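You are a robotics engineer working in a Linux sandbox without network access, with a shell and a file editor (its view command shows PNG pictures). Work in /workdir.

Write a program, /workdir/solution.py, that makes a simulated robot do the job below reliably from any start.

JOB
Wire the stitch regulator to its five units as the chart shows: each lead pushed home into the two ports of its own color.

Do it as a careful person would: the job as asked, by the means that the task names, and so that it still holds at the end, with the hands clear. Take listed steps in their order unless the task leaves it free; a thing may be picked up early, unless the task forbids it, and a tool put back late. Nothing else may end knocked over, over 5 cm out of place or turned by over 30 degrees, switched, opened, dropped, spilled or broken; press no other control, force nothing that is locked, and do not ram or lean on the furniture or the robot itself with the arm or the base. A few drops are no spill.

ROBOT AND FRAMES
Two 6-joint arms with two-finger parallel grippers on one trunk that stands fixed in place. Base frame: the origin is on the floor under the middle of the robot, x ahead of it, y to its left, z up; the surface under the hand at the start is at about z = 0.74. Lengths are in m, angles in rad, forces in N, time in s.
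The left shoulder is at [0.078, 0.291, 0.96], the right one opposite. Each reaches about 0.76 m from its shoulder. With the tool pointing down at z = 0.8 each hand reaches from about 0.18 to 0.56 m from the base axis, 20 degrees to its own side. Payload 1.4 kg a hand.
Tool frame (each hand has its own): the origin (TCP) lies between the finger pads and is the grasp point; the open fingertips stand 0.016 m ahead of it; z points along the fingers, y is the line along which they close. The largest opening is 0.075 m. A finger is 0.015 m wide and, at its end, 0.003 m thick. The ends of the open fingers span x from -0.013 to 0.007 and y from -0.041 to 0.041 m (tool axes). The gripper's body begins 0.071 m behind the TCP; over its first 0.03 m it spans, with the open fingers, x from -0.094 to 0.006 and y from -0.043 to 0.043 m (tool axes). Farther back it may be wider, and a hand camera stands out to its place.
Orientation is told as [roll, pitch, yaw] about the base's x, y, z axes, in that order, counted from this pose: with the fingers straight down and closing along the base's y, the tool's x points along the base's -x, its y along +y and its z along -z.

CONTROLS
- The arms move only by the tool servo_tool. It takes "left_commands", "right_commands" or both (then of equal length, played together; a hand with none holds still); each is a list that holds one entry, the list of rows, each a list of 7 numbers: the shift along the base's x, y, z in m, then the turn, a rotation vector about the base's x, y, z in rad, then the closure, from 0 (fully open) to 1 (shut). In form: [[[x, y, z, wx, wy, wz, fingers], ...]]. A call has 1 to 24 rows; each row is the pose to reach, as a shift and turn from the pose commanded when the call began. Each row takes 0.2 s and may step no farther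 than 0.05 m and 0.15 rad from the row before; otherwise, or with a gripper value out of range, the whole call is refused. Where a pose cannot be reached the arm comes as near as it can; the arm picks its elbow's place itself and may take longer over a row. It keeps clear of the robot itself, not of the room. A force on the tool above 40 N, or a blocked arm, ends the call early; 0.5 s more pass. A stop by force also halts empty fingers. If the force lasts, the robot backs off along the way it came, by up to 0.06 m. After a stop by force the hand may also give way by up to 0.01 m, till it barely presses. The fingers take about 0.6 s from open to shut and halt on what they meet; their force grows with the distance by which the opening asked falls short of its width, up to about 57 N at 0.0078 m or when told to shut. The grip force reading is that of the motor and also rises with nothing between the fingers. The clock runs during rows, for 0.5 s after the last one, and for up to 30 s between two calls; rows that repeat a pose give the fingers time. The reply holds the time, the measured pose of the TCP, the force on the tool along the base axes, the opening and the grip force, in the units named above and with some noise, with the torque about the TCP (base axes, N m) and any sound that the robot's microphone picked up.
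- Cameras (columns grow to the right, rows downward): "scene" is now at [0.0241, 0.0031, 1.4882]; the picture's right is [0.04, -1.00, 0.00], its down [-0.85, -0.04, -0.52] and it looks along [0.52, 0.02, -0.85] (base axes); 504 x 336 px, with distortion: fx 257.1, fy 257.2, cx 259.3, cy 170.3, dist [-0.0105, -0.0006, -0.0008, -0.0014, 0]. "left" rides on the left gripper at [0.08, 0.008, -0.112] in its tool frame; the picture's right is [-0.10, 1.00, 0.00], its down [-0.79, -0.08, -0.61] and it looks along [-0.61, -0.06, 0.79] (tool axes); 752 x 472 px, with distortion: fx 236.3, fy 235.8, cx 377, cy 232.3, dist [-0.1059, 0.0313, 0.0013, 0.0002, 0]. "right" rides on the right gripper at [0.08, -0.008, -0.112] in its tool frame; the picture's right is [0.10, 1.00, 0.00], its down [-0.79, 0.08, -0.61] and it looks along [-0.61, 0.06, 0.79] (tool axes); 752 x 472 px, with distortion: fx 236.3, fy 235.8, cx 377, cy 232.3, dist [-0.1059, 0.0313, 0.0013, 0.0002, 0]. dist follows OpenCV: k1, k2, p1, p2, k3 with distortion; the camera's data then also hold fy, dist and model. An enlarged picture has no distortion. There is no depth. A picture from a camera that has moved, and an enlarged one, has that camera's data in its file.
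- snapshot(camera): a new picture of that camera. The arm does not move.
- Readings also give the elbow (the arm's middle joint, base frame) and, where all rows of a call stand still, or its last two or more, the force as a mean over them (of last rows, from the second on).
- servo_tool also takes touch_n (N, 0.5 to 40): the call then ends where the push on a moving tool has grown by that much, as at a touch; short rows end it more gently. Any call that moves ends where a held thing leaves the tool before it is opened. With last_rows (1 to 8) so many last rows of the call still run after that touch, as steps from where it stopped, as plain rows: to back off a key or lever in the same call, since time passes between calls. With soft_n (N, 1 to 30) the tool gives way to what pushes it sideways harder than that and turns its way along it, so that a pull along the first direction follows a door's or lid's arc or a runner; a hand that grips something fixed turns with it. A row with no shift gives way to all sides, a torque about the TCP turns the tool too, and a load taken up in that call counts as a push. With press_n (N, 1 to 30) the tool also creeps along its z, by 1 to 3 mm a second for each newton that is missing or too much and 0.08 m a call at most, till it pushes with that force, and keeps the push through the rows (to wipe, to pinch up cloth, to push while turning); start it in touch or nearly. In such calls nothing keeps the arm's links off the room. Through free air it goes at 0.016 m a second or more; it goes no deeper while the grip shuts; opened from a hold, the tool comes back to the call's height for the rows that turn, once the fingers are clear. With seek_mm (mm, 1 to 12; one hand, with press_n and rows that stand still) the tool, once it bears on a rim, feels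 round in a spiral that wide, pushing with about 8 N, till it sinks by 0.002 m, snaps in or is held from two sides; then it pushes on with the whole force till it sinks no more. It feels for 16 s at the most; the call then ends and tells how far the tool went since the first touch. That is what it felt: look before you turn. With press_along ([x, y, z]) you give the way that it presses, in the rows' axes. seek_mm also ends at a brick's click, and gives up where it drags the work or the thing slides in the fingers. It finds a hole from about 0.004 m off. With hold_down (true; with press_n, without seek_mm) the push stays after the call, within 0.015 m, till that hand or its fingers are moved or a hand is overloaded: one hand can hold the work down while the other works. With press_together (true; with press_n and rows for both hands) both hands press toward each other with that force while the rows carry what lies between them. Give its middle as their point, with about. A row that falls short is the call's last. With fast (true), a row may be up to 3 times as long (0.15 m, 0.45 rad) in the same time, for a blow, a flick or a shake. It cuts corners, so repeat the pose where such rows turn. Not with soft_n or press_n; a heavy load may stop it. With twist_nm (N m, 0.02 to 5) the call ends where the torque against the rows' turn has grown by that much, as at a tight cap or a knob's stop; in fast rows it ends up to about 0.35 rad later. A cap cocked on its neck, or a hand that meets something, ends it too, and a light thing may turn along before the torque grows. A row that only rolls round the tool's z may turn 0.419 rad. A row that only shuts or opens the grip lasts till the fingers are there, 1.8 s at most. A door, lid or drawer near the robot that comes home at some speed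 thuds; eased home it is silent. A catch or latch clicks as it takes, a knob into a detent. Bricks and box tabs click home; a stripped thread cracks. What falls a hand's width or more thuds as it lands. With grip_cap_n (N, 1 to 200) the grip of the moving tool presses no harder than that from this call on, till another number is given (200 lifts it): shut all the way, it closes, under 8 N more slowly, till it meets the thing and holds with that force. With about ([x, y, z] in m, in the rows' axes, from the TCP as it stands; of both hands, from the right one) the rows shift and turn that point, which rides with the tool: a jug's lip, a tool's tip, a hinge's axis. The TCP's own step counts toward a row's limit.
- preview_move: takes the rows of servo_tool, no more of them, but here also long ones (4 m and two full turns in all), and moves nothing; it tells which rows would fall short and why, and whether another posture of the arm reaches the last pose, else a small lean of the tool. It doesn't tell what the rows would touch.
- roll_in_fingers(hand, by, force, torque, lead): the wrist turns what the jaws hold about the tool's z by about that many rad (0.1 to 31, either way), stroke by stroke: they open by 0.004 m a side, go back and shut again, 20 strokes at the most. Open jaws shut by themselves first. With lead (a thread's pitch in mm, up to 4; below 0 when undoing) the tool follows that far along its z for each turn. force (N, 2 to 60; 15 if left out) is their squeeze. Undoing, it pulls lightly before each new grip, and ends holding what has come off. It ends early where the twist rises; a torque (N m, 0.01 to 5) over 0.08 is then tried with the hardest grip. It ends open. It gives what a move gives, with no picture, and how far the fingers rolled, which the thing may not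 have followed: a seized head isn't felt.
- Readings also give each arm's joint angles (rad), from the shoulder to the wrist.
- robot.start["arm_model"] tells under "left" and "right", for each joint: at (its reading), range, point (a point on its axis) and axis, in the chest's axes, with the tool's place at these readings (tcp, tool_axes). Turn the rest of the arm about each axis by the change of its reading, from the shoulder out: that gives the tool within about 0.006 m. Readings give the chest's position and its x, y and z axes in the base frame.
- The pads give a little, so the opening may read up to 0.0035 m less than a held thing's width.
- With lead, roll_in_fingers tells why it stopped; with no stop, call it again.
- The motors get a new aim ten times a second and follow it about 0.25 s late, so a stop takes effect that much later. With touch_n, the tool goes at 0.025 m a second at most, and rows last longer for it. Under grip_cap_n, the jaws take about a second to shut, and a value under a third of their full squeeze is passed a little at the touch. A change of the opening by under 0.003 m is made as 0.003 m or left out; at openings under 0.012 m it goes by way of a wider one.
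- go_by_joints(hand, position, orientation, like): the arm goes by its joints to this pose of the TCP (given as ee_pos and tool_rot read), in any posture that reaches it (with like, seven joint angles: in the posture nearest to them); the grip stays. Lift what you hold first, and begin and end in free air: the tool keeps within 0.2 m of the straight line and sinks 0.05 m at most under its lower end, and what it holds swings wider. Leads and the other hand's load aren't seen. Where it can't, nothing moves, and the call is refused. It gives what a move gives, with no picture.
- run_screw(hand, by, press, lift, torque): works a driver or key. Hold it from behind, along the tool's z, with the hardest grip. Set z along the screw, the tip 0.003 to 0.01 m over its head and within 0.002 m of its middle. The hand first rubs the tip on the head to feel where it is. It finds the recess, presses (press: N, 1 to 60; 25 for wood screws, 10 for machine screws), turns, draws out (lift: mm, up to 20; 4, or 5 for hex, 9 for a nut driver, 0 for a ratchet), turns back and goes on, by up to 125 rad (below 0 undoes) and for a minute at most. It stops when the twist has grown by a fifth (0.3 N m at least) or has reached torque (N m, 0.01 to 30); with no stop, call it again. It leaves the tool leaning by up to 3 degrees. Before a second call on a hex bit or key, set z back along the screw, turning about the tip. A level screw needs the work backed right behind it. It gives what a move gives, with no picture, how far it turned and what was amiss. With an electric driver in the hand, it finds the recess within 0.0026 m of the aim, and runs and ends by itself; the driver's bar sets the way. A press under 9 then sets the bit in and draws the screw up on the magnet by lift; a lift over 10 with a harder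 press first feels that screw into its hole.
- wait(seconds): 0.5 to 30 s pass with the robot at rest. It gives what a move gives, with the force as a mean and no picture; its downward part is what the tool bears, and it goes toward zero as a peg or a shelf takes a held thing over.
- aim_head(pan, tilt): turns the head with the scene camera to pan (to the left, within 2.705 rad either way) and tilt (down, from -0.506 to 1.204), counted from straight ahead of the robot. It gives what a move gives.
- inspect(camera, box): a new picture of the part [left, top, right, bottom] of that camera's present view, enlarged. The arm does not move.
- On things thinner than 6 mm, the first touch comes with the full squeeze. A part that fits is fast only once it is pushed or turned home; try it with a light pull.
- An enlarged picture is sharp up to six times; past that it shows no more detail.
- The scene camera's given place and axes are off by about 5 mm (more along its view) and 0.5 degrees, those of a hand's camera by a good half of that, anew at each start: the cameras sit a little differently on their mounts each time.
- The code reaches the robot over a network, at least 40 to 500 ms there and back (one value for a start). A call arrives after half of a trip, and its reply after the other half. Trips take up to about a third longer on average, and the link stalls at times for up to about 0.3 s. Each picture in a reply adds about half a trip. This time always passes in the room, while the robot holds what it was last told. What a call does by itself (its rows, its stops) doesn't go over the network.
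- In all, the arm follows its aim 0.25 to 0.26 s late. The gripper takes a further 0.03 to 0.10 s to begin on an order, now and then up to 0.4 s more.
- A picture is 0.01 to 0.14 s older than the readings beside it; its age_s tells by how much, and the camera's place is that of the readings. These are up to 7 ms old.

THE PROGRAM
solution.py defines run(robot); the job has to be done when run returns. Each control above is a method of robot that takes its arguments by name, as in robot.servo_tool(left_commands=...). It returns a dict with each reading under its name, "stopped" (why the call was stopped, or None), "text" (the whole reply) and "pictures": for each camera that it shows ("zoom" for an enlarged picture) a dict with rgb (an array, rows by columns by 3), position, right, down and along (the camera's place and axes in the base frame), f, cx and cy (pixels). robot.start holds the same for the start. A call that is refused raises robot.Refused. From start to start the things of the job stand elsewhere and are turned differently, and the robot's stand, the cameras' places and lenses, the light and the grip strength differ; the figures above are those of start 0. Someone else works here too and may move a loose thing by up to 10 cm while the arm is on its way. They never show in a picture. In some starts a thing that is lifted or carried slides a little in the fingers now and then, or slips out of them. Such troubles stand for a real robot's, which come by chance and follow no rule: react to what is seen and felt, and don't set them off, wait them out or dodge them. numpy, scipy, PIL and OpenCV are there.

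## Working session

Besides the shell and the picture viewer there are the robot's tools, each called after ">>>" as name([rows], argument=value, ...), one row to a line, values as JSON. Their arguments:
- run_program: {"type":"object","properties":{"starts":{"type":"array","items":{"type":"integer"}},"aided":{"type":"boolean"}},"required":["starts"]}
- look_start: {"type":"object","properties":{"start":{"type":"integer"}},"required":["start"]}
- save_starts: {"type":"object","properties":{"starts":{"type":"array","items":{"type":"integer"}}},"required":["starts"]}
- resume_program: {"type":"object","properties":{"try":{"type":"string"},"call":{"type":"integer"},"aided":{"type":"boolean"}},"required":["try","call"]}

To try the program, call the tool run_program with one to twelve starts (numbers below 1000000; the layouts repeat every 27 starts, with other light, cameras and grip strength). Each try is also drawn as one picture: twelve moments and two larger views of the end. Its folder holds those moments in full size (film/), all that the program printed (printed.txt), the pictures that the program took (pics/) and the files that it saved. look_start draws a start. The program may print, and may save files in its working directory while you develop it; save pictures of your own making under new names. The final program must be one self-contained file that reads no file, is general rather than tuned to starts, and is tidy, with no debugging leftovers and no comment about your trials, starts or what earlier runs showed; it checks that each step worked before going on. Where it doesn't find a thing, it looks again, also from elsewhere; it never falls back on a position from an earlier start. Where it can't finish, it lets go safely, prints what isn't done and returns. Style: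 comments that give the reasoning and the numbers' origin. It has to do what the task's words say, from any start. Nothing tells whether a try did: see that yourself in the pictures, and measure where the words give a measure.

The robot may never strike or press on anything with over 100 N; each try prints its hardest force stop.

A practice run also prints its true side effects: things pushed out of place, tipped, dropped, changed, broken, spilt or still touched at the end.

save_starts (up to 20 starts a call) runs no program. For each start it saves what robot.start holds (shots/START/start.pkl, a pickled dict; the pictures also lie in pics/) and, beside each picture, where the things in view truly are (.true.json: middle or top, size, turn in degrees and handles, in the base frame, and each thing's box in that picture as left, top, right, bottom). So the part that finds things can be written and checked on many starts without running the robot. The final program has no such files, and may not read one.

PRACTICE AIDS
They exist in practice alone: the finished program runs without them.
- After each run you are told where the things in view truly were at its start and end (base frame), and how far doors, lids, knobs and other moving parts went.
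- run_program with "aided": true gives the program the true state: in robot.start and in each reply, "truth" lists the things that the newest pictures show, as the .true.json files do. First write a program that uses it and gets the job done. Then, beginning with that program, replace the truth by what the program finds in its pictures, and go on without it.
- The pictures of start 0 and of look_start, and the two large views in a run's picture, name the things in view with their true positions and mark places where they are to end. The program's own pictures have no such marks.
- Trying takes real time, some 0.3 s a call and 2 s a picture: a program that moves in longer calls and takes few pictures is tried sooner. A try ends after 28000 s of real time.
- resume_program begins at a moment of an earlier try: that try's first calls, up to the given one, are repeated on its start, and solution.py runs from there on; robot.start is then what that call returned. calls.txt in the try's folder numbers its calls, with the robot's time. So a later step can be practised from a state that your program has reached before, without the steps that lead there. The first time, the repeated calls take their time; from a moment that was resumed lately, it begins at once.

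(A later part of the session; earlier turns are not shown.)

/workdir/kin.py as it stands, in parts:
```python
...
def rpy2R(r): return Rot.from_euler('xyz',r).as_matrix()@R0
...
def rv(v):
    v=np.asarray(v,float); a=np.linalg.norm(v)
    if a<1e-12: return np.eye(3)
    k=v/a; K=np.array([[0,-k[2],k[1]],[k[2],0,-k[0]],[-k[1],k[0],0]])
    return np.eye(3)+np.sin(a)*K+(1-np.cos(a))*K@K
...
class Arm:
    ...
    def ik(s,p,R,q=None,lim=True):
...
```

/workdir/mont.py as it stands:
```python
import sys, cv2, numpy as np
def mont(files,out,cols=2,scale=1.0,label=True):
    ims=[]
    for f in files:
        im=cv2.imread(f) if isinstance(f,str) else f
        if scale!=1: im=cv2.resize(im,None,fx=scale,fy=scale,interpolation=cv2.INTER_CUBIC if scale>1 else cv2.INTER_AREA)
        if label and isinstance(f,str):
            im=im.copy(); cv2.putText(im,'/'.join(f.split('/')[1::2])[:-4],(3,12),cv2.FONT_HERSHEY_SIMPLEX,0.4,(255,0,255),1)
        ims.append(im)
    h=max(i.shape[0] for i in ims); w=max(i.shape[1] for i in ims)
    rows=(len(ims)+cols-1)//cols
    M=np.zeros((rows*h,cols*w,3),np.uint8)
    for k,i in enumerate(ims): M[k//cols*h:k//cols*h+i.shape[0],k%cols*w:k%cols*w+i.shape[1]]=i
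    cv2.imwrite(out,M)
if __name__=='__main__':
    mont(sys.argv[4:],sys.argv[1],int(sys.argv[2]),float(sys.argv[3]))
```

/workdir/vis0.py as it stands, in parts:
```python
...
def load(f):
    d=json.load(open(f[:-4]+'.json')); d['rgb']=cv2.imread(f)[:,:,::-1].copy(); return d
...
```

>>> run_program(starts=[0,4])

```text
start 0: the program ran to its end; ended at 228 s after 138 calls; force stops 0; side effects: none; picture: runs/006_start0/film.png
truly, at the start (base frame, m): black lead middle [0.439, 0.34, 0.743]; black plug middle [0.357, 0.412, 0.747], turned 72.0 degrees; black plug middle [0.33, 0.332, 0.747], turned 72.0 degrees; yellow lead middle [0.517, 0.195, 0.743]; yellow plug middle [0.426, 0.207, 0.747], turned 121.0 degrees; yellow plug middle [0.47, 0.135, 0.747], turned 121.0 degrees; green lead middle [0.534, 0.041, 0.754]; green plug middle [0.492, 0.065, 0.747], turned 84.0 degrees; green plug middle [0.484, -0.018, 0.747], turned 84.0 degrees; blue lead middle [0.423, -0.13, 0.743]; blue plug middle [0.334, -0.068, 0.747], turned 78.0 degrees; blue plug middle [0.316, -0.15, 0.747], turned 78.0 degrees; red lead middle [0.494, -0.267, 0.743]; red plug middle [0.389, -0.3, 0.747], turned 126.0 degrees; red plug middle [0.439, -0.368, 0.747], turned 126.0 degrees
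truly, at the end (base frame, m): black lead middle [0.439, 0.34, 0.743]; black plug middle [0.357, 0.412, 0.747], turned 72.0 degrees; black plug middle [0.33, 0.332, 0.747], turned 72.0 degrees; yellow lead middle [0.517, 0.195, 0.743]; yellow plug middle [0.426, 0.207, 0.747], turned 121.0 degrees; yellow plug middle [0.47, 0.135, 0.747], turned 121.0 degrees; green lead middle [0.534, 0.041, 0.754]; green plug middle [0.492, 0.065, 0.747], turned 84.0 degrees; green plug middle [0.484, -0.018, 0.747], turned 84.0 degrees; blue lead middle [0.423, -0.13, 0.743]; blue plug middle [0.334, -0.068, 0.747], turned 78.0 degrees; blue plug middle [0.316, -0.15, 0.747], turned 78.0 degrees; red lead middle [0.494, -0.267, 0.743]; red plug middle [0.389, -0.3, 0.747], turned 126.0 degrees; red plug middle [0.439, -0.368, 0.747], turned 126.0 degrees; wiring chart middle [0.792, 0.095, 0.873], turned -101.0 degrees
75 q [0.45, 0.576, 0.0, 1.822, 0.26, 1.789, 0.396]
67 2 1 p [0.4733 0.1217 0.8108] rpy [ -0.2 -30.3   0. ] F [-0.7, 0.3, 0.8] w 0.075 q [0.45, 0.576, 0.0, 1.822, 0.26, 1.789, 0.396]
68 2 1 p [0.4739 0.1224 0.811 ] rpy [ -0.2 -30.3   0. ] F [0.4, 0.5, 0.5] w 0.075 q [0.449, 0.574, 0.0, 1.822, 0.26, 1.789, 0.394]
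69 0 1 p [0.4738 0.1223 0.8108] rpy [ -0.2 -30.3   0. ] F [-0.6, 0.3, 0.6] w 0.075 q [0.45, 0.576, 0.0, 1.822, 0.26, 1.789, 0.394]
70 0 1 p [0.4739 0.1225 0.8108] rpy [ -0.2 -30.3   0.1] F [-2.4, 0.2, 0.2] w 0.075 q [0.449, 0.576, 0.0, 1.82, 0.26, 1.789, 0.394]
71 0 1 p [0.475  0.1219 0.8112] rpy [ -0.2 -30.4   0.1] F [-2.9, 1.8, 1.4] w 0.075 q [0.449, 0.578, 0.0, 1.817, 0.26, 1.789, 0.394]
72 0 1 p [0.4761 0.1217 0.8108] rpy [ -0.3 -30.4   0.1] F [-2.7, 1.4, 1.1] w 0.075 q [0.449, 0.581, 0.0, 1.813, 0.26, 1.789, 0.394]
73 0 1 p [0.4778 0.1206 0.8115] rpy [ -0.4 -30.6   0.2] F [-5.1, 2.8, 0.8] w 0.075 q [0.449, 0.585, 0.0, 1.806, 0.26, 1.789, 0.394]
74 0 1 p [0.479  0.1209 0.8115] rpy [ -0.4 -30.7   0.3] F [-2.1, 0.8, 0.5] w 0.075 q [0.447, 0.586, 0.0, 1.803, 0.26, 1.789, 0.394]
75 0 -1 p [0.4789 0.1204 0.8115] rpy [ -0.4 -30.7   0.2] F [-2.1, 0.5, 0.1] w 0.075 q [0.447, 0.586, 0.0, 1.803, 0.26, 1.789, 0.394]
76 0 -1 p [0.4789 0.1204 0.8117] rpy [ -0.4 -30.7   0.2] F [-0.1, -0.2, 0.7] w 0.075 q [0.447, 0.585, 0.0, 1.803, 0.26, 1.789, 0.394]
77 0 -1 p [0.4789 0.1204 0.8117] rpy [ -0.4 -30.7   0.2] F [-0.3, 1.5, 1.0] w 0.075 q [0.449, 0.586, 0.0, 1.803, 0.26, 1.789, 0.394]
78 0 -1 p [0.4787 0.1201 0.8118] rpy [ -0.4 -30.7   0.2] F [1.3, -0.4, -0.3] w 0.075 q [0.449, 0.585, 0.0, 1.803, 0.26, 1.789, 0.394]
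79 0 -1 p [0.4776 0.1201 0.8109] rpy [ -0.3 -30.6   0.1] F [0.4, -1.0, 0.1] w 0.075 q [0.45, 0.586, 0.0, 1.805, 0.26, 1.789, 0.394]
80 0 -1 p [0.4762 0.1204 0.8099] rpy [ -0.2 -30.4   0. ] F [0.6, -1.2, 0.2] w 0.075 q [0.45, 0.586, 0.0, 1.808, 0.26, 1.789, 0.396]
81 0 -1 p [0.4735 0.1214 0.8077] rpy [  0.  -30.   -0.1] F [0.8, -1.3, 0.2] w 0.075 q [0.45, 0.585, 0.0, 1.817, 0.26, 1.789, 0.396]
82 0 -1 p [0.4735 0.1214 0.8076] rpy [  0.  -30.   -0.1] F [0.7, -0.7, 0.3] w 0.075 q [0.45, 0.585, 0.0, 1.817, 0.26, 1.789, 0.396]
83 0 1 p [0.4734 0.1214 0.8076] rpy [  0.  -30.   -0.1] F [1.4, -1.2, -0.4] w 0.075 q [0.45, 0.585, 0.0, 1.817, 0.26, 1.789, 0.396]
84 0 1 p [0.4735 0.1219 0.8075] rpy [  0.  -29.9  -0.1] F [1.4, -0.8, 0.0] w 0.075 q [0.45, 0.586, 0.0, 1.817, 0.26, 1.789, 0.394]
[ 0.4948  0.4469  1.8713  0.38    0.8991 -0.919 ] 2.832996788119225e-06

start 4: the program ran to its end; ended at 202 s after 139 calls; force stops 0; side effects: none; picture: runs/006_start4/film.png
truly, at the start (base frame, m): black lead middle [0.489, 0.351, 0.743]; black plug middle [0.399, 0.405, 0.747], turned 79.0 degrees; black plug middle [0.384, 0.322, 0.747], turned 79.0 degrees; yellow lead middle [0.523, 0.144, 0.744]; yellow plug middle [0.481, 0.143, 0.747], turned 73.0 degrees; yellow plug middle [0.457, 0.063, 0.747], turned 73.0 degrees; green lead middle [0.479, 0.055, 0.743]; green plug middle [0.366, 0.079, 0.747], turned 115.0 degrees; green plug middle [0.402, 0.004, 0.747], turned 115.0 degrees; blue lead middle [0.499, -0.112, 0.743]; blue plug middle [0.415, -0.081, 0.747], turned 80.0 degrees; blue plug middle [0.401, -0.164, 0.747], turned 80.0 degrees; red lead middle [0.446, -0.263, 0.743]; red plug middle [0.344, -0.211, 0.747], turned 85.0 degrees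; red plug middle [0.337, -0.295, 0.747], turned 85.0 degrees
truly, at the end (base frame, m): black lead middle [0.489, 0.351, 0.743]; black plug middle [0.399, 0.405, 0.747], turned 79.0 degrees; black plug middle [0.384, 0.322, 0.747], turned 79.0 degrees; yellow lead middle [0.523, 0.144, 0.744]; yellow plug middle [0.481, 0.143, 0.747], turned 73.0 degrees; yellow plug middle [0.457, 0.063, 0.747], turned 73.0 degrees; green lead middle [0.479, 0.055, 0.743]; green plug middle [0.366, 0.079, 0.747], turned 115.0 degrees; green plug middle [0.402, 0.004, 0.747], turned 115.0 degrees; blue lead middle [0.499, -0.112, 0.743]; blue plug middle [0.415, -0.081, 0.747], turned 80.0 degrees; blue plug middle [0.401, -0.164, 0.747], turned 80.0 degrees; red lead middle [0.446, -0.263, 0.743]; red plug middle [0.344, -0.211, 0.747], turned 85.0 degrees; red plug middle [0.337, -0.295, 0.747], turned 85.0 degrees; wiring chart middle [0.798, 0.04, 0.873], turned -97.0 degrees
0.393]
68 2 1 p [0.474  0.122  0.8092] rpy [ -0.3 -30.2  -0.1] F [-1.2, -0.2, 1.2] w 0.0749 q [0.449, 0.579, 0.0, 1.822, 0.255, 1.785, 0.391]
69 2 1 p [0.474  0.1224 0.8093] rpy [ -0.3 -30.2  -0.1] F [-4.2, 2.0, -0.2] w 0.0749 q [0.447, 0.579, 0.0, 1.822, 0.257, 1.785, 0.391]
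70 0 1 p [0.4738 0.1217 0.8095] rpy [ -0.3 -30.2  -0.2] F [-1.1, 0.0, -0.4] w 0.0749 q [0.449, 0.579, 0.0, 1.822, 0.255, 1.785, 0.391]
71 0 1 p [0.4747 0.1218 0.8097] rpy [ -0.3 -30.3  -0.1] F [-2.4, 1.1, 1.2] w 0.0749 q [0.449, 0.579, 0.0, 1.819, 0.255, 1.785, 0.391]
72 0 1 p [0.4761 0.1212 0.8105] rpy [ -0.4 -30.5   0. ] F [-1.1, 1.7, 0.7] w 0.0749 q [0.449, 0.581, 0.0, 1.815, 0.255, 1.785, 0.391]
73 0 1 p [0.4776 0.1212 0.8105] rpy [ -0.5 -30.6   0.1] F [-3.1, 1.6, 0.2] w 0.0749 q [0.447, 0.585, 0.0, 1.81, 0.255, 1.785, 0.391]
74 0 1 p [0.479  0.1206 0.811 ] rpy [ -0.5 -30.7   0.1] F [-2.5, 1.0, 0.6] w 0.0749 q [0.447, 0.586, 0.0, 1.806, 0.255, 1.785, 0.391]
75 0 1 p [0.4805 0.1204 0.8116] rpy [ -0.6 -30.8   0.2] F [-3.1, 2.0, 0.0] w 0.0749 q [0.445, 0.588, 0.0, 1.799, 0.257, 1.785, 0.391]
76 0 -1 p [0.4804 0.1201 0.8118] rpy [ -0.6 -30.8   0.1] F [-1.6, 0.7, -0.1] w 0.0749 q [0.445, 0.588, 0.0, 1.799, 0.257, 1.785, 0.391]
77 0 -1 p [0.4801 0.1197 0.8117] rpy [ -0.6 -30.8   0.1] F [-2.0, 0.5, 0.0] w 0.0749 q [0.447, 0.588, 0.0, 1.799, 0.257, 1.785, 0.391]
78 0 -1 p [0.4801 0.1195 0.8118] rpy [ -0.6 -30.9   0.1] F [0.0, 0.9, 0.9] w 0.0749 q [0.447, 0.588, 0.0, 1.799, 0.257, 1.785, 0.391]
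79 0 -1 p [0.4799 0.1191 0.8119] rpy [ -0.6 -30.9   0.1] F [0.8, -0.3, 1.3] w 0.0749 q [0.449, 0.588, 0.0, 1.799, 0.257, 1.785, 0.391]
80 0 -1 p [0.479  0.1191 0.8114] rpy [ -0.6 -30.8   0. ] F [1.9, -0.3, 0.1] w 0.0749 q [0.449, 0.586, 0.0, 1.801, 0.257, 1.785, 0.391]
81 0 -1 p [0.4768 0.1204 0.8093] rpy [ -0.4 -30.4  -0.1] F [1.3, -1.1, 1.0] w 0.0749 q [0.449, 0.588, 0.0, 1.808, 0.257, 1.785, 0.391]
82 0 -1 p [0.4762 0.1205 0.8089] rpy [ -0.3 -30.3  -0.2] F [2.3, -0.1, -0.2] w 0.0749 q [0.45, 0.586, 0.0, 1.81, 0.257, 1.785, 0.393]
83 0 -1 p [0.4738 0.1206 0.8074] rpy [ -0.1 -30.   -0.3] F [2.1, -1.6, 1.1] w 0.0749 q [0.45, 0.588, 0.0, 1.817, 0.257, 1.785, 0.393]
84 0 1 p [0.4737 0.1207 0.8071] rpy [ -0.1 -30.   -0.3] F [-0.5, 0.5, -1.0] w 0.0749 q [0.45, 0.588, 0.0, 1.815, 0.257, 1.785, 0.393]
85 0 1 p [0.4739 0.1215 0.807 ] rpy [ -0.1 -30.   -0.2] F [-0.9, 1.1, 0.4] w 0.0749 q [0.449, 0.588, 0.0, 1.817, 0.257, 1.785, 0.391]
[ 0.4951  0.4469  1.8712  0.3797  0.8992 -0.9186] 2.2369697251515428e-06
```

```bash
cd /workdir; grep -v '^\[' runs/006_start0/printed.txt | head -36 | cut -c1-160; ls runs/006_start0 runs/006_start0/pics | grep -v json | tr '\n' ' '; cd runs/006_start0/pics; python3 /workdir/mont.py /tmp/m.png 2 1 $(ls *_zoom.png | head -2) $(ls *_right.png | tail -2)
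```

```text
37 1 1 p [0.4721 0.1204 0.81  ] rpy [ -0.3 -30.4   0.3] F [-2.4, 1.2, 1.8] w 0.075 q [0.454, 0.574, 0.0, 1.829, 0.253, 1.792, 0.403]
38 1 1 p [0.4725 0.1217 0.8103] rpy [ -0.3 -30.4   0.3] F [-2.4, 0.1, -1.2] w 0.075 q [0.452, 0.572, 0.0, 1.829, 0.255, 1.791, 0.401]
39 1 1 p [0.4727 0.1222 0.8103] rpy [ -0.3 -30.4   0.3] F [-0.9, 0.7, 1.7] w 0.075 q [0.45, 0.572, 0.0, 1.829, 0.253, 1.791, 0.4]
40 1 1 p [0.473  0.1228 0.8102] rpy [ -0.2 -30.4   0.3] F [-1.3, 0.5, 0.0] w 0.075 q [0.449, 0.572, 0.0, 1.829, 0.253, 1.791, 0.398]
41 1 1 p [0.4735 0.1242 0.8103] rpy [ -0.2 -30.4   0.3] F [0.5, -0.8, 0.4] w 0.075 q [0.445, 0.572, 0.0, 1.829, 0.253, 1.789, 0.396]
42 1 1 p [0.4738 0.1248 0.8102] rpy [ -0.2 -30.3   0.3] F [-0.5, 0.3, 0.2] w 0.075 q [0.443, 0.572, 0.0, 1.829, 0.253, 1.789, 0.394]
43 1 -1 p [0.4739 0.125  0.8103] rpy [ -0.2 -30.3   0.3] F [-1.9, 0.3, 0.3] w 0.075 q [0.443, 0.572, 0.0, 1.829, 0.255, 1.789, 0.394]
44 1 -1 p [0.4739 0.1248 0.8104] rpy [ -0.2 -30.4   0.3] F [2.6, -0.6, 0.1] w 0.075 q [0.445, 0.572, 0.0, 1.829, 0.253, 1.789, 0.394]
45 1 -1 p [0.4736 0.1243 0.8101] rpy [ -0.2 -30.3   0.2] F [-0.6, 0.9, 0.5] w 0.075 q [0.445, 0.574, 0.0, 1.827, 0.253, 1.789, 0.394]
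46 1 -1 p [0.4734 0.1237 0.8101] rpy [ -0.2 -30.3   0.2] F [-2.1, 0.8, 0.9] w 0.075 q [0.447, 0.574, 0.0, 1.827, 0.253, 1.789, 0.394]
47 1 -1 p [0.4733 0.1235 0.8101] rpy [ -0.2 -30.3   0.2] F [-1.0, 1.3, 0.1] w 0.075 q [0.447, 0.574, 0.0, 1.827, 0.255, 1.789, 0.394]
48 1 -1 p [0.4733 0.1228 0.8101] rpy [ -0.2 -30.3   0.1] F [-1.7, 1.9, 0.2] w 0.075 q [0.449, 0.574, 0.0, 1.827, 0.255, 1.791, 0.394]
49 1 -1 p [0.4733 0.1225 0.8103] rpy [ -0.2 -30.4   0.1] F [-1.3, 1.0, 1.3] w 0.075 q [0.45, 0.574, 0.0, 1.827, 0.255, 1.791, 0.396]
50 1 -1 p [0.4732 0.1216 0.8104] rpy [ -0.2 -30.4   0. ] F [-1.8, 2.2, 0.2] w 0.075 q [0.45, 0.574, 0.0, 1.826, 0.255, 1.791, 0.396]
51 1 1 p [0.4734 0.1218 0.8105] rpy [ -0.2 -30.4   0. ] F [-2.0, 0.5, 0.5] w 0.075 q [0.45, 0.574, 0.0, 1.826, 0.255, 1.789, 0.396]
52 1 1 p [0.4736 0.1221 0.8105] rpy [ -0.2 -30.4   0.1] F [-2.3, 1.1, -0.4] w 0.075 q [0.449, 0.574, 0.0, 1.826, 0.255, 1.789, 0.394]
53 2 1 p [0.4736 0.122  0.8107] rpy [ -0.2 -30.4   0.1] F [-1.7, 0.0, -0.8] w 0.075 q [0.45, 0.574, 0.0, 1.826, 0.255, 1.789, 0.394]
54 2 1 p [0.4735 0.122  0.8108] rpy [ -0.2 -30.4   0.1] F [-0.7, 1.0, 0.0] w 0.075 q [0.45, 0.574, 0.0, 1.826, 0.255, 1.789, 0.394]
55 2 1 p [0.4732 0.1221 0.8108] rpy [ -0.2 -30.3   0. ] F [-0.7, 1.2, -1.2] w 0.075 q [0.45, 0.574, 0.0, 1.826, 0.258, 1.789, 0.394]
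56 2 1 p [0.4735 0.1224 0.8112] rpy [ -0.1 -30.3   0. ] F [-1.2, 1.7, -0.9] w 0.075 q [0.449, 0.574, 0.0, 1.822, 0.262, 1.789, 0.394]
57 2 1 p [0.4735 0.1222 0.8114] rpy [ -0.1 -30.3   0. ] F [-1.2, 0.3, -0.5] w 0.075 q [0.45, 0.572, 0.0, 1.822, 0.262, 1.789, 0.394]
58 2 1 p [0.4727 0.1223 0.8111] rpy [  0.  -30.1   0. ] F [-0.7, -0.1, -0.3] w 0.075 q [0.45, 0.572, 0.0, 1.822, 0.265, 1.789, 0.394]
59 2 -1 p [0.4728 0.1225 0.8109] rpy [  0.  -30.1   0. ] F [-1.5, 0.8, 0.3] w 0.075 q [0.449, 0.574, 0.0, 1.822, 0.265, 1.789, 0.394]
60 2 -1 p [0.4727 0.1221 0.8109] rpy [  0.  -30.1   0. ] F [-2.2, 1.2, -0.4] w 0.075 q [0.45, 0.574, 0.0, 1.822, 0.265, 1.789, 0.396]
61 2 -1 p [0.4728 0.1223 0.8109] rpy [ -0.1 -30.1   0. ] F [-1.7, 1.1, 0.4] w 0.075 q [0.45, 0.574, 0.0, 1.822, 0.265, 1.789, 0.394]
62 2 -1 p [0.4729 0.1224 0.8108] rpy [ -0.1 -30.1   0. ] F [-1.2, 1.5, -0.3] w 0.075 q [0.45, 0.574, 0.0, 1.822, 0.265, 1.789, 0.394]
63 2 -1 p [0.473  0.1224 0.8107] rpy [ -0.1 -30.1   0. ] F [-0.2, 0.4, 0.3] w 0.075 q [0.449, 0.574, 0.0, 1.822, 0.264, 1.789, 0.394]
64 2 -1 p [0.4728 0.1217 0.811 ] rpy [ -0.1 -30.2   0. ] F [-2.7, 1.8, 1.7] w 0.075 q [0.452, 0.574, 0.0, 1.82, 0.264, 1.791, 0.396]
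65 2 -1 p [0.473  0.1218 0.8109] rpy [ -0.1 -30.2   0. ] F [-0.5, 1.1, 1.3] w 0.075 q [0.45, 0.574, 0.0, 1.822, 0.262, 1.789, 0.396]
66 2 -1 p [0.4733 0.1217 0.8107] rpy [ -0.2 -30.3   0. ] F [-0.6, 0.8, 1.2] w 0.075 q [0.45, 0.576, 0.0, 1.822, 0.26, 1.789, 0.396]
67 2 1 p [0.4733 0.1217 0.8108] rpy [ -0.2 -30.3   0. ] F [-0.7, 0.3, 0.8] w 0.075 q [0.45, 0.576, 0.0, 1.822, 0.26, 1.789, 0.396]
68 2 1 p [0.4739 0.1224 0.811 ] rpy [ -0.2 -30.3   0. ] F [0.4, 0.5, 0.5] w 0.075 q [0.449, 0.574, 0.0, 1.822, 0.26, 1.789, 0.394]
69 0 1 p [0.4738 0.1223 0.8108] rpy [ -0.2 -30.3   0. ] F [-0.6, 0.3, 0.6] w 0.075 q [0.45, 0.576, 0.0, 1.822, 0.26, 1.789, 0.394]
70 0 1 p [0.4739 0.1225 0.8108] rpy [ -0.2 -30.3   0.1] F [-2.4, 0.2, 0.2] w 0.075 q [0.449, 0.576, 0.0, 1.82, 0.26, 1.789, 0.394]
71 0 1 p [0.475  0.1219 0.8112] rpy [ -0.2 -30.4   0.1] F [-2.9, 1.8, 1.4] w 0.075 q [0.449, 0.578, 0.0, 1.817, 0.26, 1.789, 0.394]
72 0 1 p [0.4761 0.1217 0.8108] rpy [ -0.3 -30.4   0.1] F [-2.7, 1.4, 1.1] w 0.075 q [0.449, 0.581, 0.0, 1.813, 0.26, 1.789, 0.394]
runs/006_start0: calls.txt film film.png log.pkl pics printed.txt solution.py  runs/006_start0/pics: 000_left.png 000_right.png 000_scene.png 005_left.png 007_left.png 010_left.png 012_left.png 016_left.png 022_left.png 026_left.png 030_left.png 032_left.png 036_left.png 038_left.png 042_left.png 104_zoom.png 107_zoom.png 114_right.png 116_right.png 120_right.png 125_right.png 128_right.png 132_right.png 134_right.png 137_right.png 139_right.png 141_right.png 144_right.png 146_right.png 151_zoom.png 154_zoom.png 163_right.png 165_right.png 
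```

View /tmp/m.png

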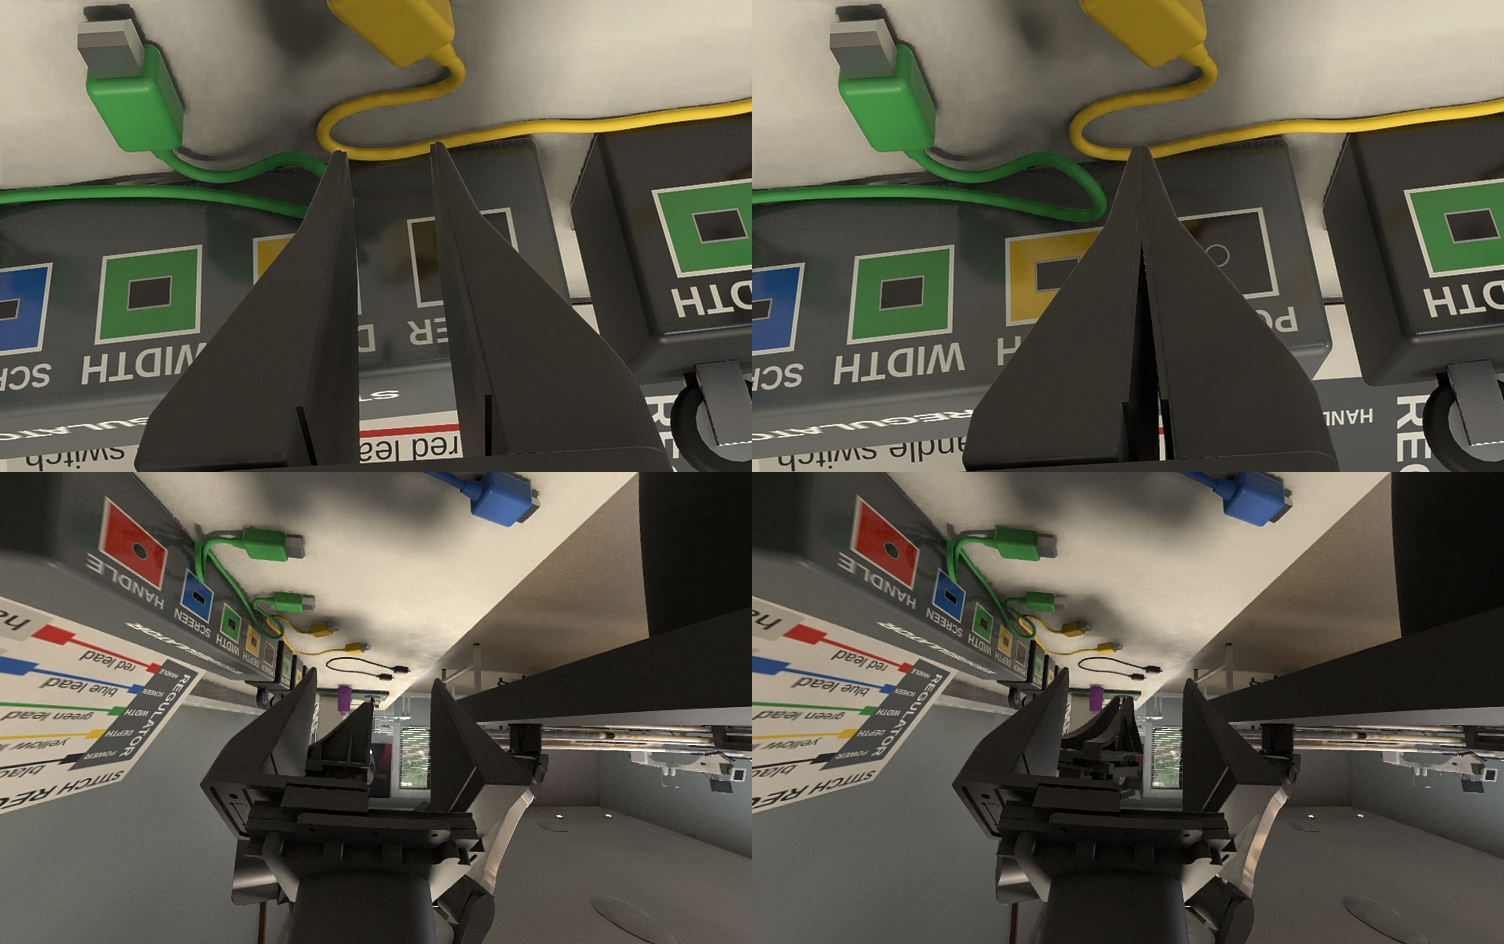

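```bash
cd /workdir; cat > an1.py <<'EOF'
from kin import *
import sys
np.set_printoptions(precision=1,suppress=True,linewidth=200)
run,st=sys.argv[1],sys.argv[2]
d=pickle.load(open(f'shots/{st}/start.pkl','rb')); L=pickle.load(open(f'runs/{run}/log.pkl','rb'))
for h in ('left',):
    A=Arm(d['arm_model'][h]); pc,Rc=np.array(d[h+'_ee_pos']),rpy2R(d[h+'_tool_rot']); qc=A.ik(pc,Rc)[0]
    for n,name,k,r,s in L:
        if h+'_commands' not in k: continue
        row=np.array(k[h+'_commands'][0][-1]); pc=pc+row[:3]; Rc=rv(row[3:6])@Rc
        qm=A.ik(np.array(s[h][0]),rpy2R(s[h][1]),np.array(s[h][2])[J],lim=False)[0]
        q2=A.ik(pc,Rc,qm,lim=False)[0]
        if n<75: print(n,'dq',(q2-qc)*1e3,'lag',(q2-qm)*1e3,'dp',(pc-s[h][0])*1e3)
        qc=q2
EOF
python3 an1.py 006_start0 0 | awk 'NR<24 || NR%2==0'
```

```text
2 dq [-202.6  101.5  441.6 -690.    43.5 -204.6] lag [ 1.2  9.8 12.  -7.9  9.8 -3. ] dp [-2.3  2.1 -6. ]
3 dq [-290.4   56.9  100.5  -53.5  101.7  801.5] lag [ -5.1   9.3   9.1 -10.    6.1   8.5] dp [-1.5  2.5 -5. ]
5 dq [ 134.5   82.  -142.   110.  -136.7 -819.8] lag [  4.   11.3 -11.8  10.2  -9.5 -11.5] dp [-0.1 -2.4 -0.7]
7 dq [ 215.7  116.1 -205.    18.6  118.8  765.1] lag [  4.1  15.1 -16.6  11.5   4.3   6.2] dp [ 0.8 -1.4 -1.8]
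9 dq [  362.8   150.   -249.5    38.2  -125.1 -1043.7] lag [  5.6  14.4 -11.    5.5  -7.2  -8.1] dp [-1.7 -2.8 -3.2]
11 dq [ -34.4   58.   -86.8  269.1  406.5 1538.7] lag [-3.3 11.5 -7.8  8.   7.5  8.1] dp [ 1.2  2.4 -2.6]
12 dq [-15.9  30.3 -48.4  95.  103.5 364.8] lag [-2.6 12.5 -8.6 11.2  7.  10.6] dp [ 0.6  2.6 -2.6]
14 dq [ -146.6  -224.1   381.4  -452.3  -326.  -1025. ] lag [ -3.6 -16.3   7.9  -8.8  -8.4  -7.4] dp [ 1.1 -0.4  4.4]
15 dq [-150.2 -206.3  330.1 -392.1 -351.6 -987.8] lag [ -5.5 -13.7   7.4 -12.5 -10.9  -5. ] dp [ 2.  -0.2  3.8]
16 dq [ -48.7  -77.7  130.  -160.1 -110.5 -327.7] lag [ -4.9 -13.8   8.8 -10.1 -13.4  -9.3] dp [ 0.8 -0.2  3.6]
18 dq [ 227.8  192.9 -354.7  385.9  335.6  977.3] lag [  3.8  16.1 -18.2  13.6   5.7   3.7] dp [ 0.7 -1.3 -1.9]
19 dq [ 190.8  208.6 -352.4  374.3  266.2  875.6] lag [ 4.2 11.8 -9.8  8.7 10.8  8.7] dp [ 0.  -0.1 -2.4]
21 dq [-322.  -253.3  400.1 -341.9 -266.2 -927.8] lag [ -3.8 -14.9   4.2  -4.7  -7.   -7. ] dp [1.3 0.1 4.5]
22 dq [-338.  -248.9  361.7 -293.6 -304.2 -942.1] lag [ -5.3 -14.9   7.2  -6.7  -8.7 -11.1] dp [0.8 0.8 3.5]
24 dq [318.1  31.5 -55.9  14.4  32.4  33.7] lag [  7.2   8.8 -15.1   5.9   7.2   1.8] dp [ 2.2 -2.5  0.8]
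26 dq [-218.   235.4 -289.9  369.   247.1 1116. ] lag [-4.5 12.9 -9.9  7.5  8.1  6.1] dp [ 1.   2.6 -2.3]
27 dq [-47.9  41.6 -38.7  55.8  46.6 190. ] lag [ -2.5  13.6 -10.5   9.8   8.4   9.6] dp [ 0.3  2.  -2.4]
29 dq [  37.7 -410.3  452.8  -95.3  150.3  210.4] lag [  4.1 -16.7   8.6  -7.8   7.1   8.7] dp [ 0.8 -0.2  2.3]
31 dq [ 629.5  475.9 -644.6  193.2  202.1  289.6] lag [  5.1  14.4 -17.2  11.9  14.    7. ] dp [ 1.3 -1.  -1. ]
32 dq [ 105.7  107.6 -142.    61.4   35.1   49.5] lag [ 7.9  9.2 -8.6 10.2 11.3  4.6] dp [-1.4 -0.8 -1.3]
34 dq [-343.5 -399.8  646.4 -648.8 -196.1 -938.5] lag [ -0.2 -18.8  16.  -15.   -7.8  -6.3] dp [-0.8 -0.7  3.1]
35 dq [-101.1  281.4 -202.3 -113.2  -66.1  -89. ] lag [ -5.9   8.8  -4.4 -11.5  -8.8  -7.7] dp [ 3.2  0.  -1.7]
36 dq [ -4.8  26.4 -25.    8.3   0.9  -2. ] lag [-5.7  8.6 -8.3  1.1 -8.4 -8.3] dp [ 1.9  0.7 -1.5]
37 dq [-2.2 -1.4  2.5 -1.5 -1.  -2. ] lag [-4.8  6.8 -4.2 -1.4 -8.9 -9.3] dp [ 1.1  0.6 -1.7]
39 dq [-2.2 -1.4  2.4 -1.4 -1.  -2. ] lag [-4.6  5.5 -0.6 -3.7 -8.8 -9.1] dp [ 0.5  0.8 -2. ]
41 dq [-2.2 -1.4  2.4 -1.4 -1.  -2. ] lag [-4.1  3.   3.7 -5.7 -9.5 -8.8] dp [-0.3  0.8 -2. ]
43 dq [ 2.2  1.4 -2.4  1.4  1.   2. ] lag [-1.6  2.   6.  -8.4 -7.6 -6.9] dp [-0.7  0.  -2. ]
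45 dq [ 2.2  1.4 -2.5  1.5  1.   2. ] lag [ 1.2  4.4  0.9 -4.8 -5.3 -2.6] dp [-0.4 -1.3 -1.8]
47 dq [ 2.2  1.4 -2.5  1.5  1.   2. ] lag [ 3.5  6.9 -3.6 -2.5 -4.2 -0.5] dp [-0.1 -2.5 -1.8]
49 dq [ 2.2  1.4 -2.5  1.5  1.   2. ] lag [ 5.5  9.9 -8.4  1.9 -3.7  2.6] dp [-0.1 -3.5 -2. ]
51 dq [-2.2 -1.4  2.5 -1.5 -1.  -2. ] lag [ 4.4  8.7 -5.1 -1.  -2.8  3.3] dp [-0.2 -2.8 -2.2]
53 dq [ 0.  -2.1 -1.2  3.3  0.   0. ] lag [ 2.7  5.1 -2.8 -0.5 -4.6 -0.1] dp [-0.4 -2.  -1.4]
55 dq [ 0.  -2.1 -1.2  3.3  0.   0. ] lag [ 2.8  2.1 -6.4  5.7 -3.2  1.6] dp [-0.  -2.1  0.5]
57 dq [-0.  -2.1 -1.3  3.3 -0.  -0. ] lag [ 2.6 -2.1 -5.9  8.5 -5.1  1.3] dp [-0.3 -2.2  1.9]
59 dq [ 0.   2.1  1.3 -3.3  0.   0. ] lag [ 2.5 -3.3 -4.6  3.8 -5.5  0.2] dp [ 0.4 -2.5  2.4]
61 dq [ 0.   2.1  1.2 -3.3 -0.   0. ] lag [ 2.8  1.1 -2.7 -1.7 -3.5  0.6] dp [ 0.4 -2.3  0.4]
63 dq [-0.   2.1  1.2 -3.3 -0.   0. ] lag [ 3.3  4.5  0.2 -7.8 -3.3  1. ] dp [ 0.2 -2.4 -1.4]
65 dq [-0.   2.1  1.2 -3.3 -0.  -0. ] lag [  1.6   9.3   1.9 -12.8  -4.8  -0.1] dp [ 0.2 -1.8 -3.6]
67 dq [ 0.  -2.1 -1.2  3.3  0.   0. ] lag [ 2.   9.7 -0.1 -8.4 -3.5  0.9] dp [-0.1 -1.7 -3.5]
69 dq [-1.1  2.8 -4.7  1.7 -0.5 -1. ] lag [ 2.8  9.8 -5.1 -3.3 -3.2  1.7] dp [ 0.4 -2.3 -2.5]
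71 dq [-1.1  2.8 -4.7  1.7 -0.5 -1. ] lag [ 0.6 13.1 -9.5 -1.2 -5.9 -1.8] dp [ 1.2 -1.9 -2.9]
73 dq [-1.   2.8 -4.8  1.8 -0.5 -0.9] lag [-1.1 11.8 -7.2  1.1 -6.  -4.2] dp [ 0.4 -0.6 -3.2]
```

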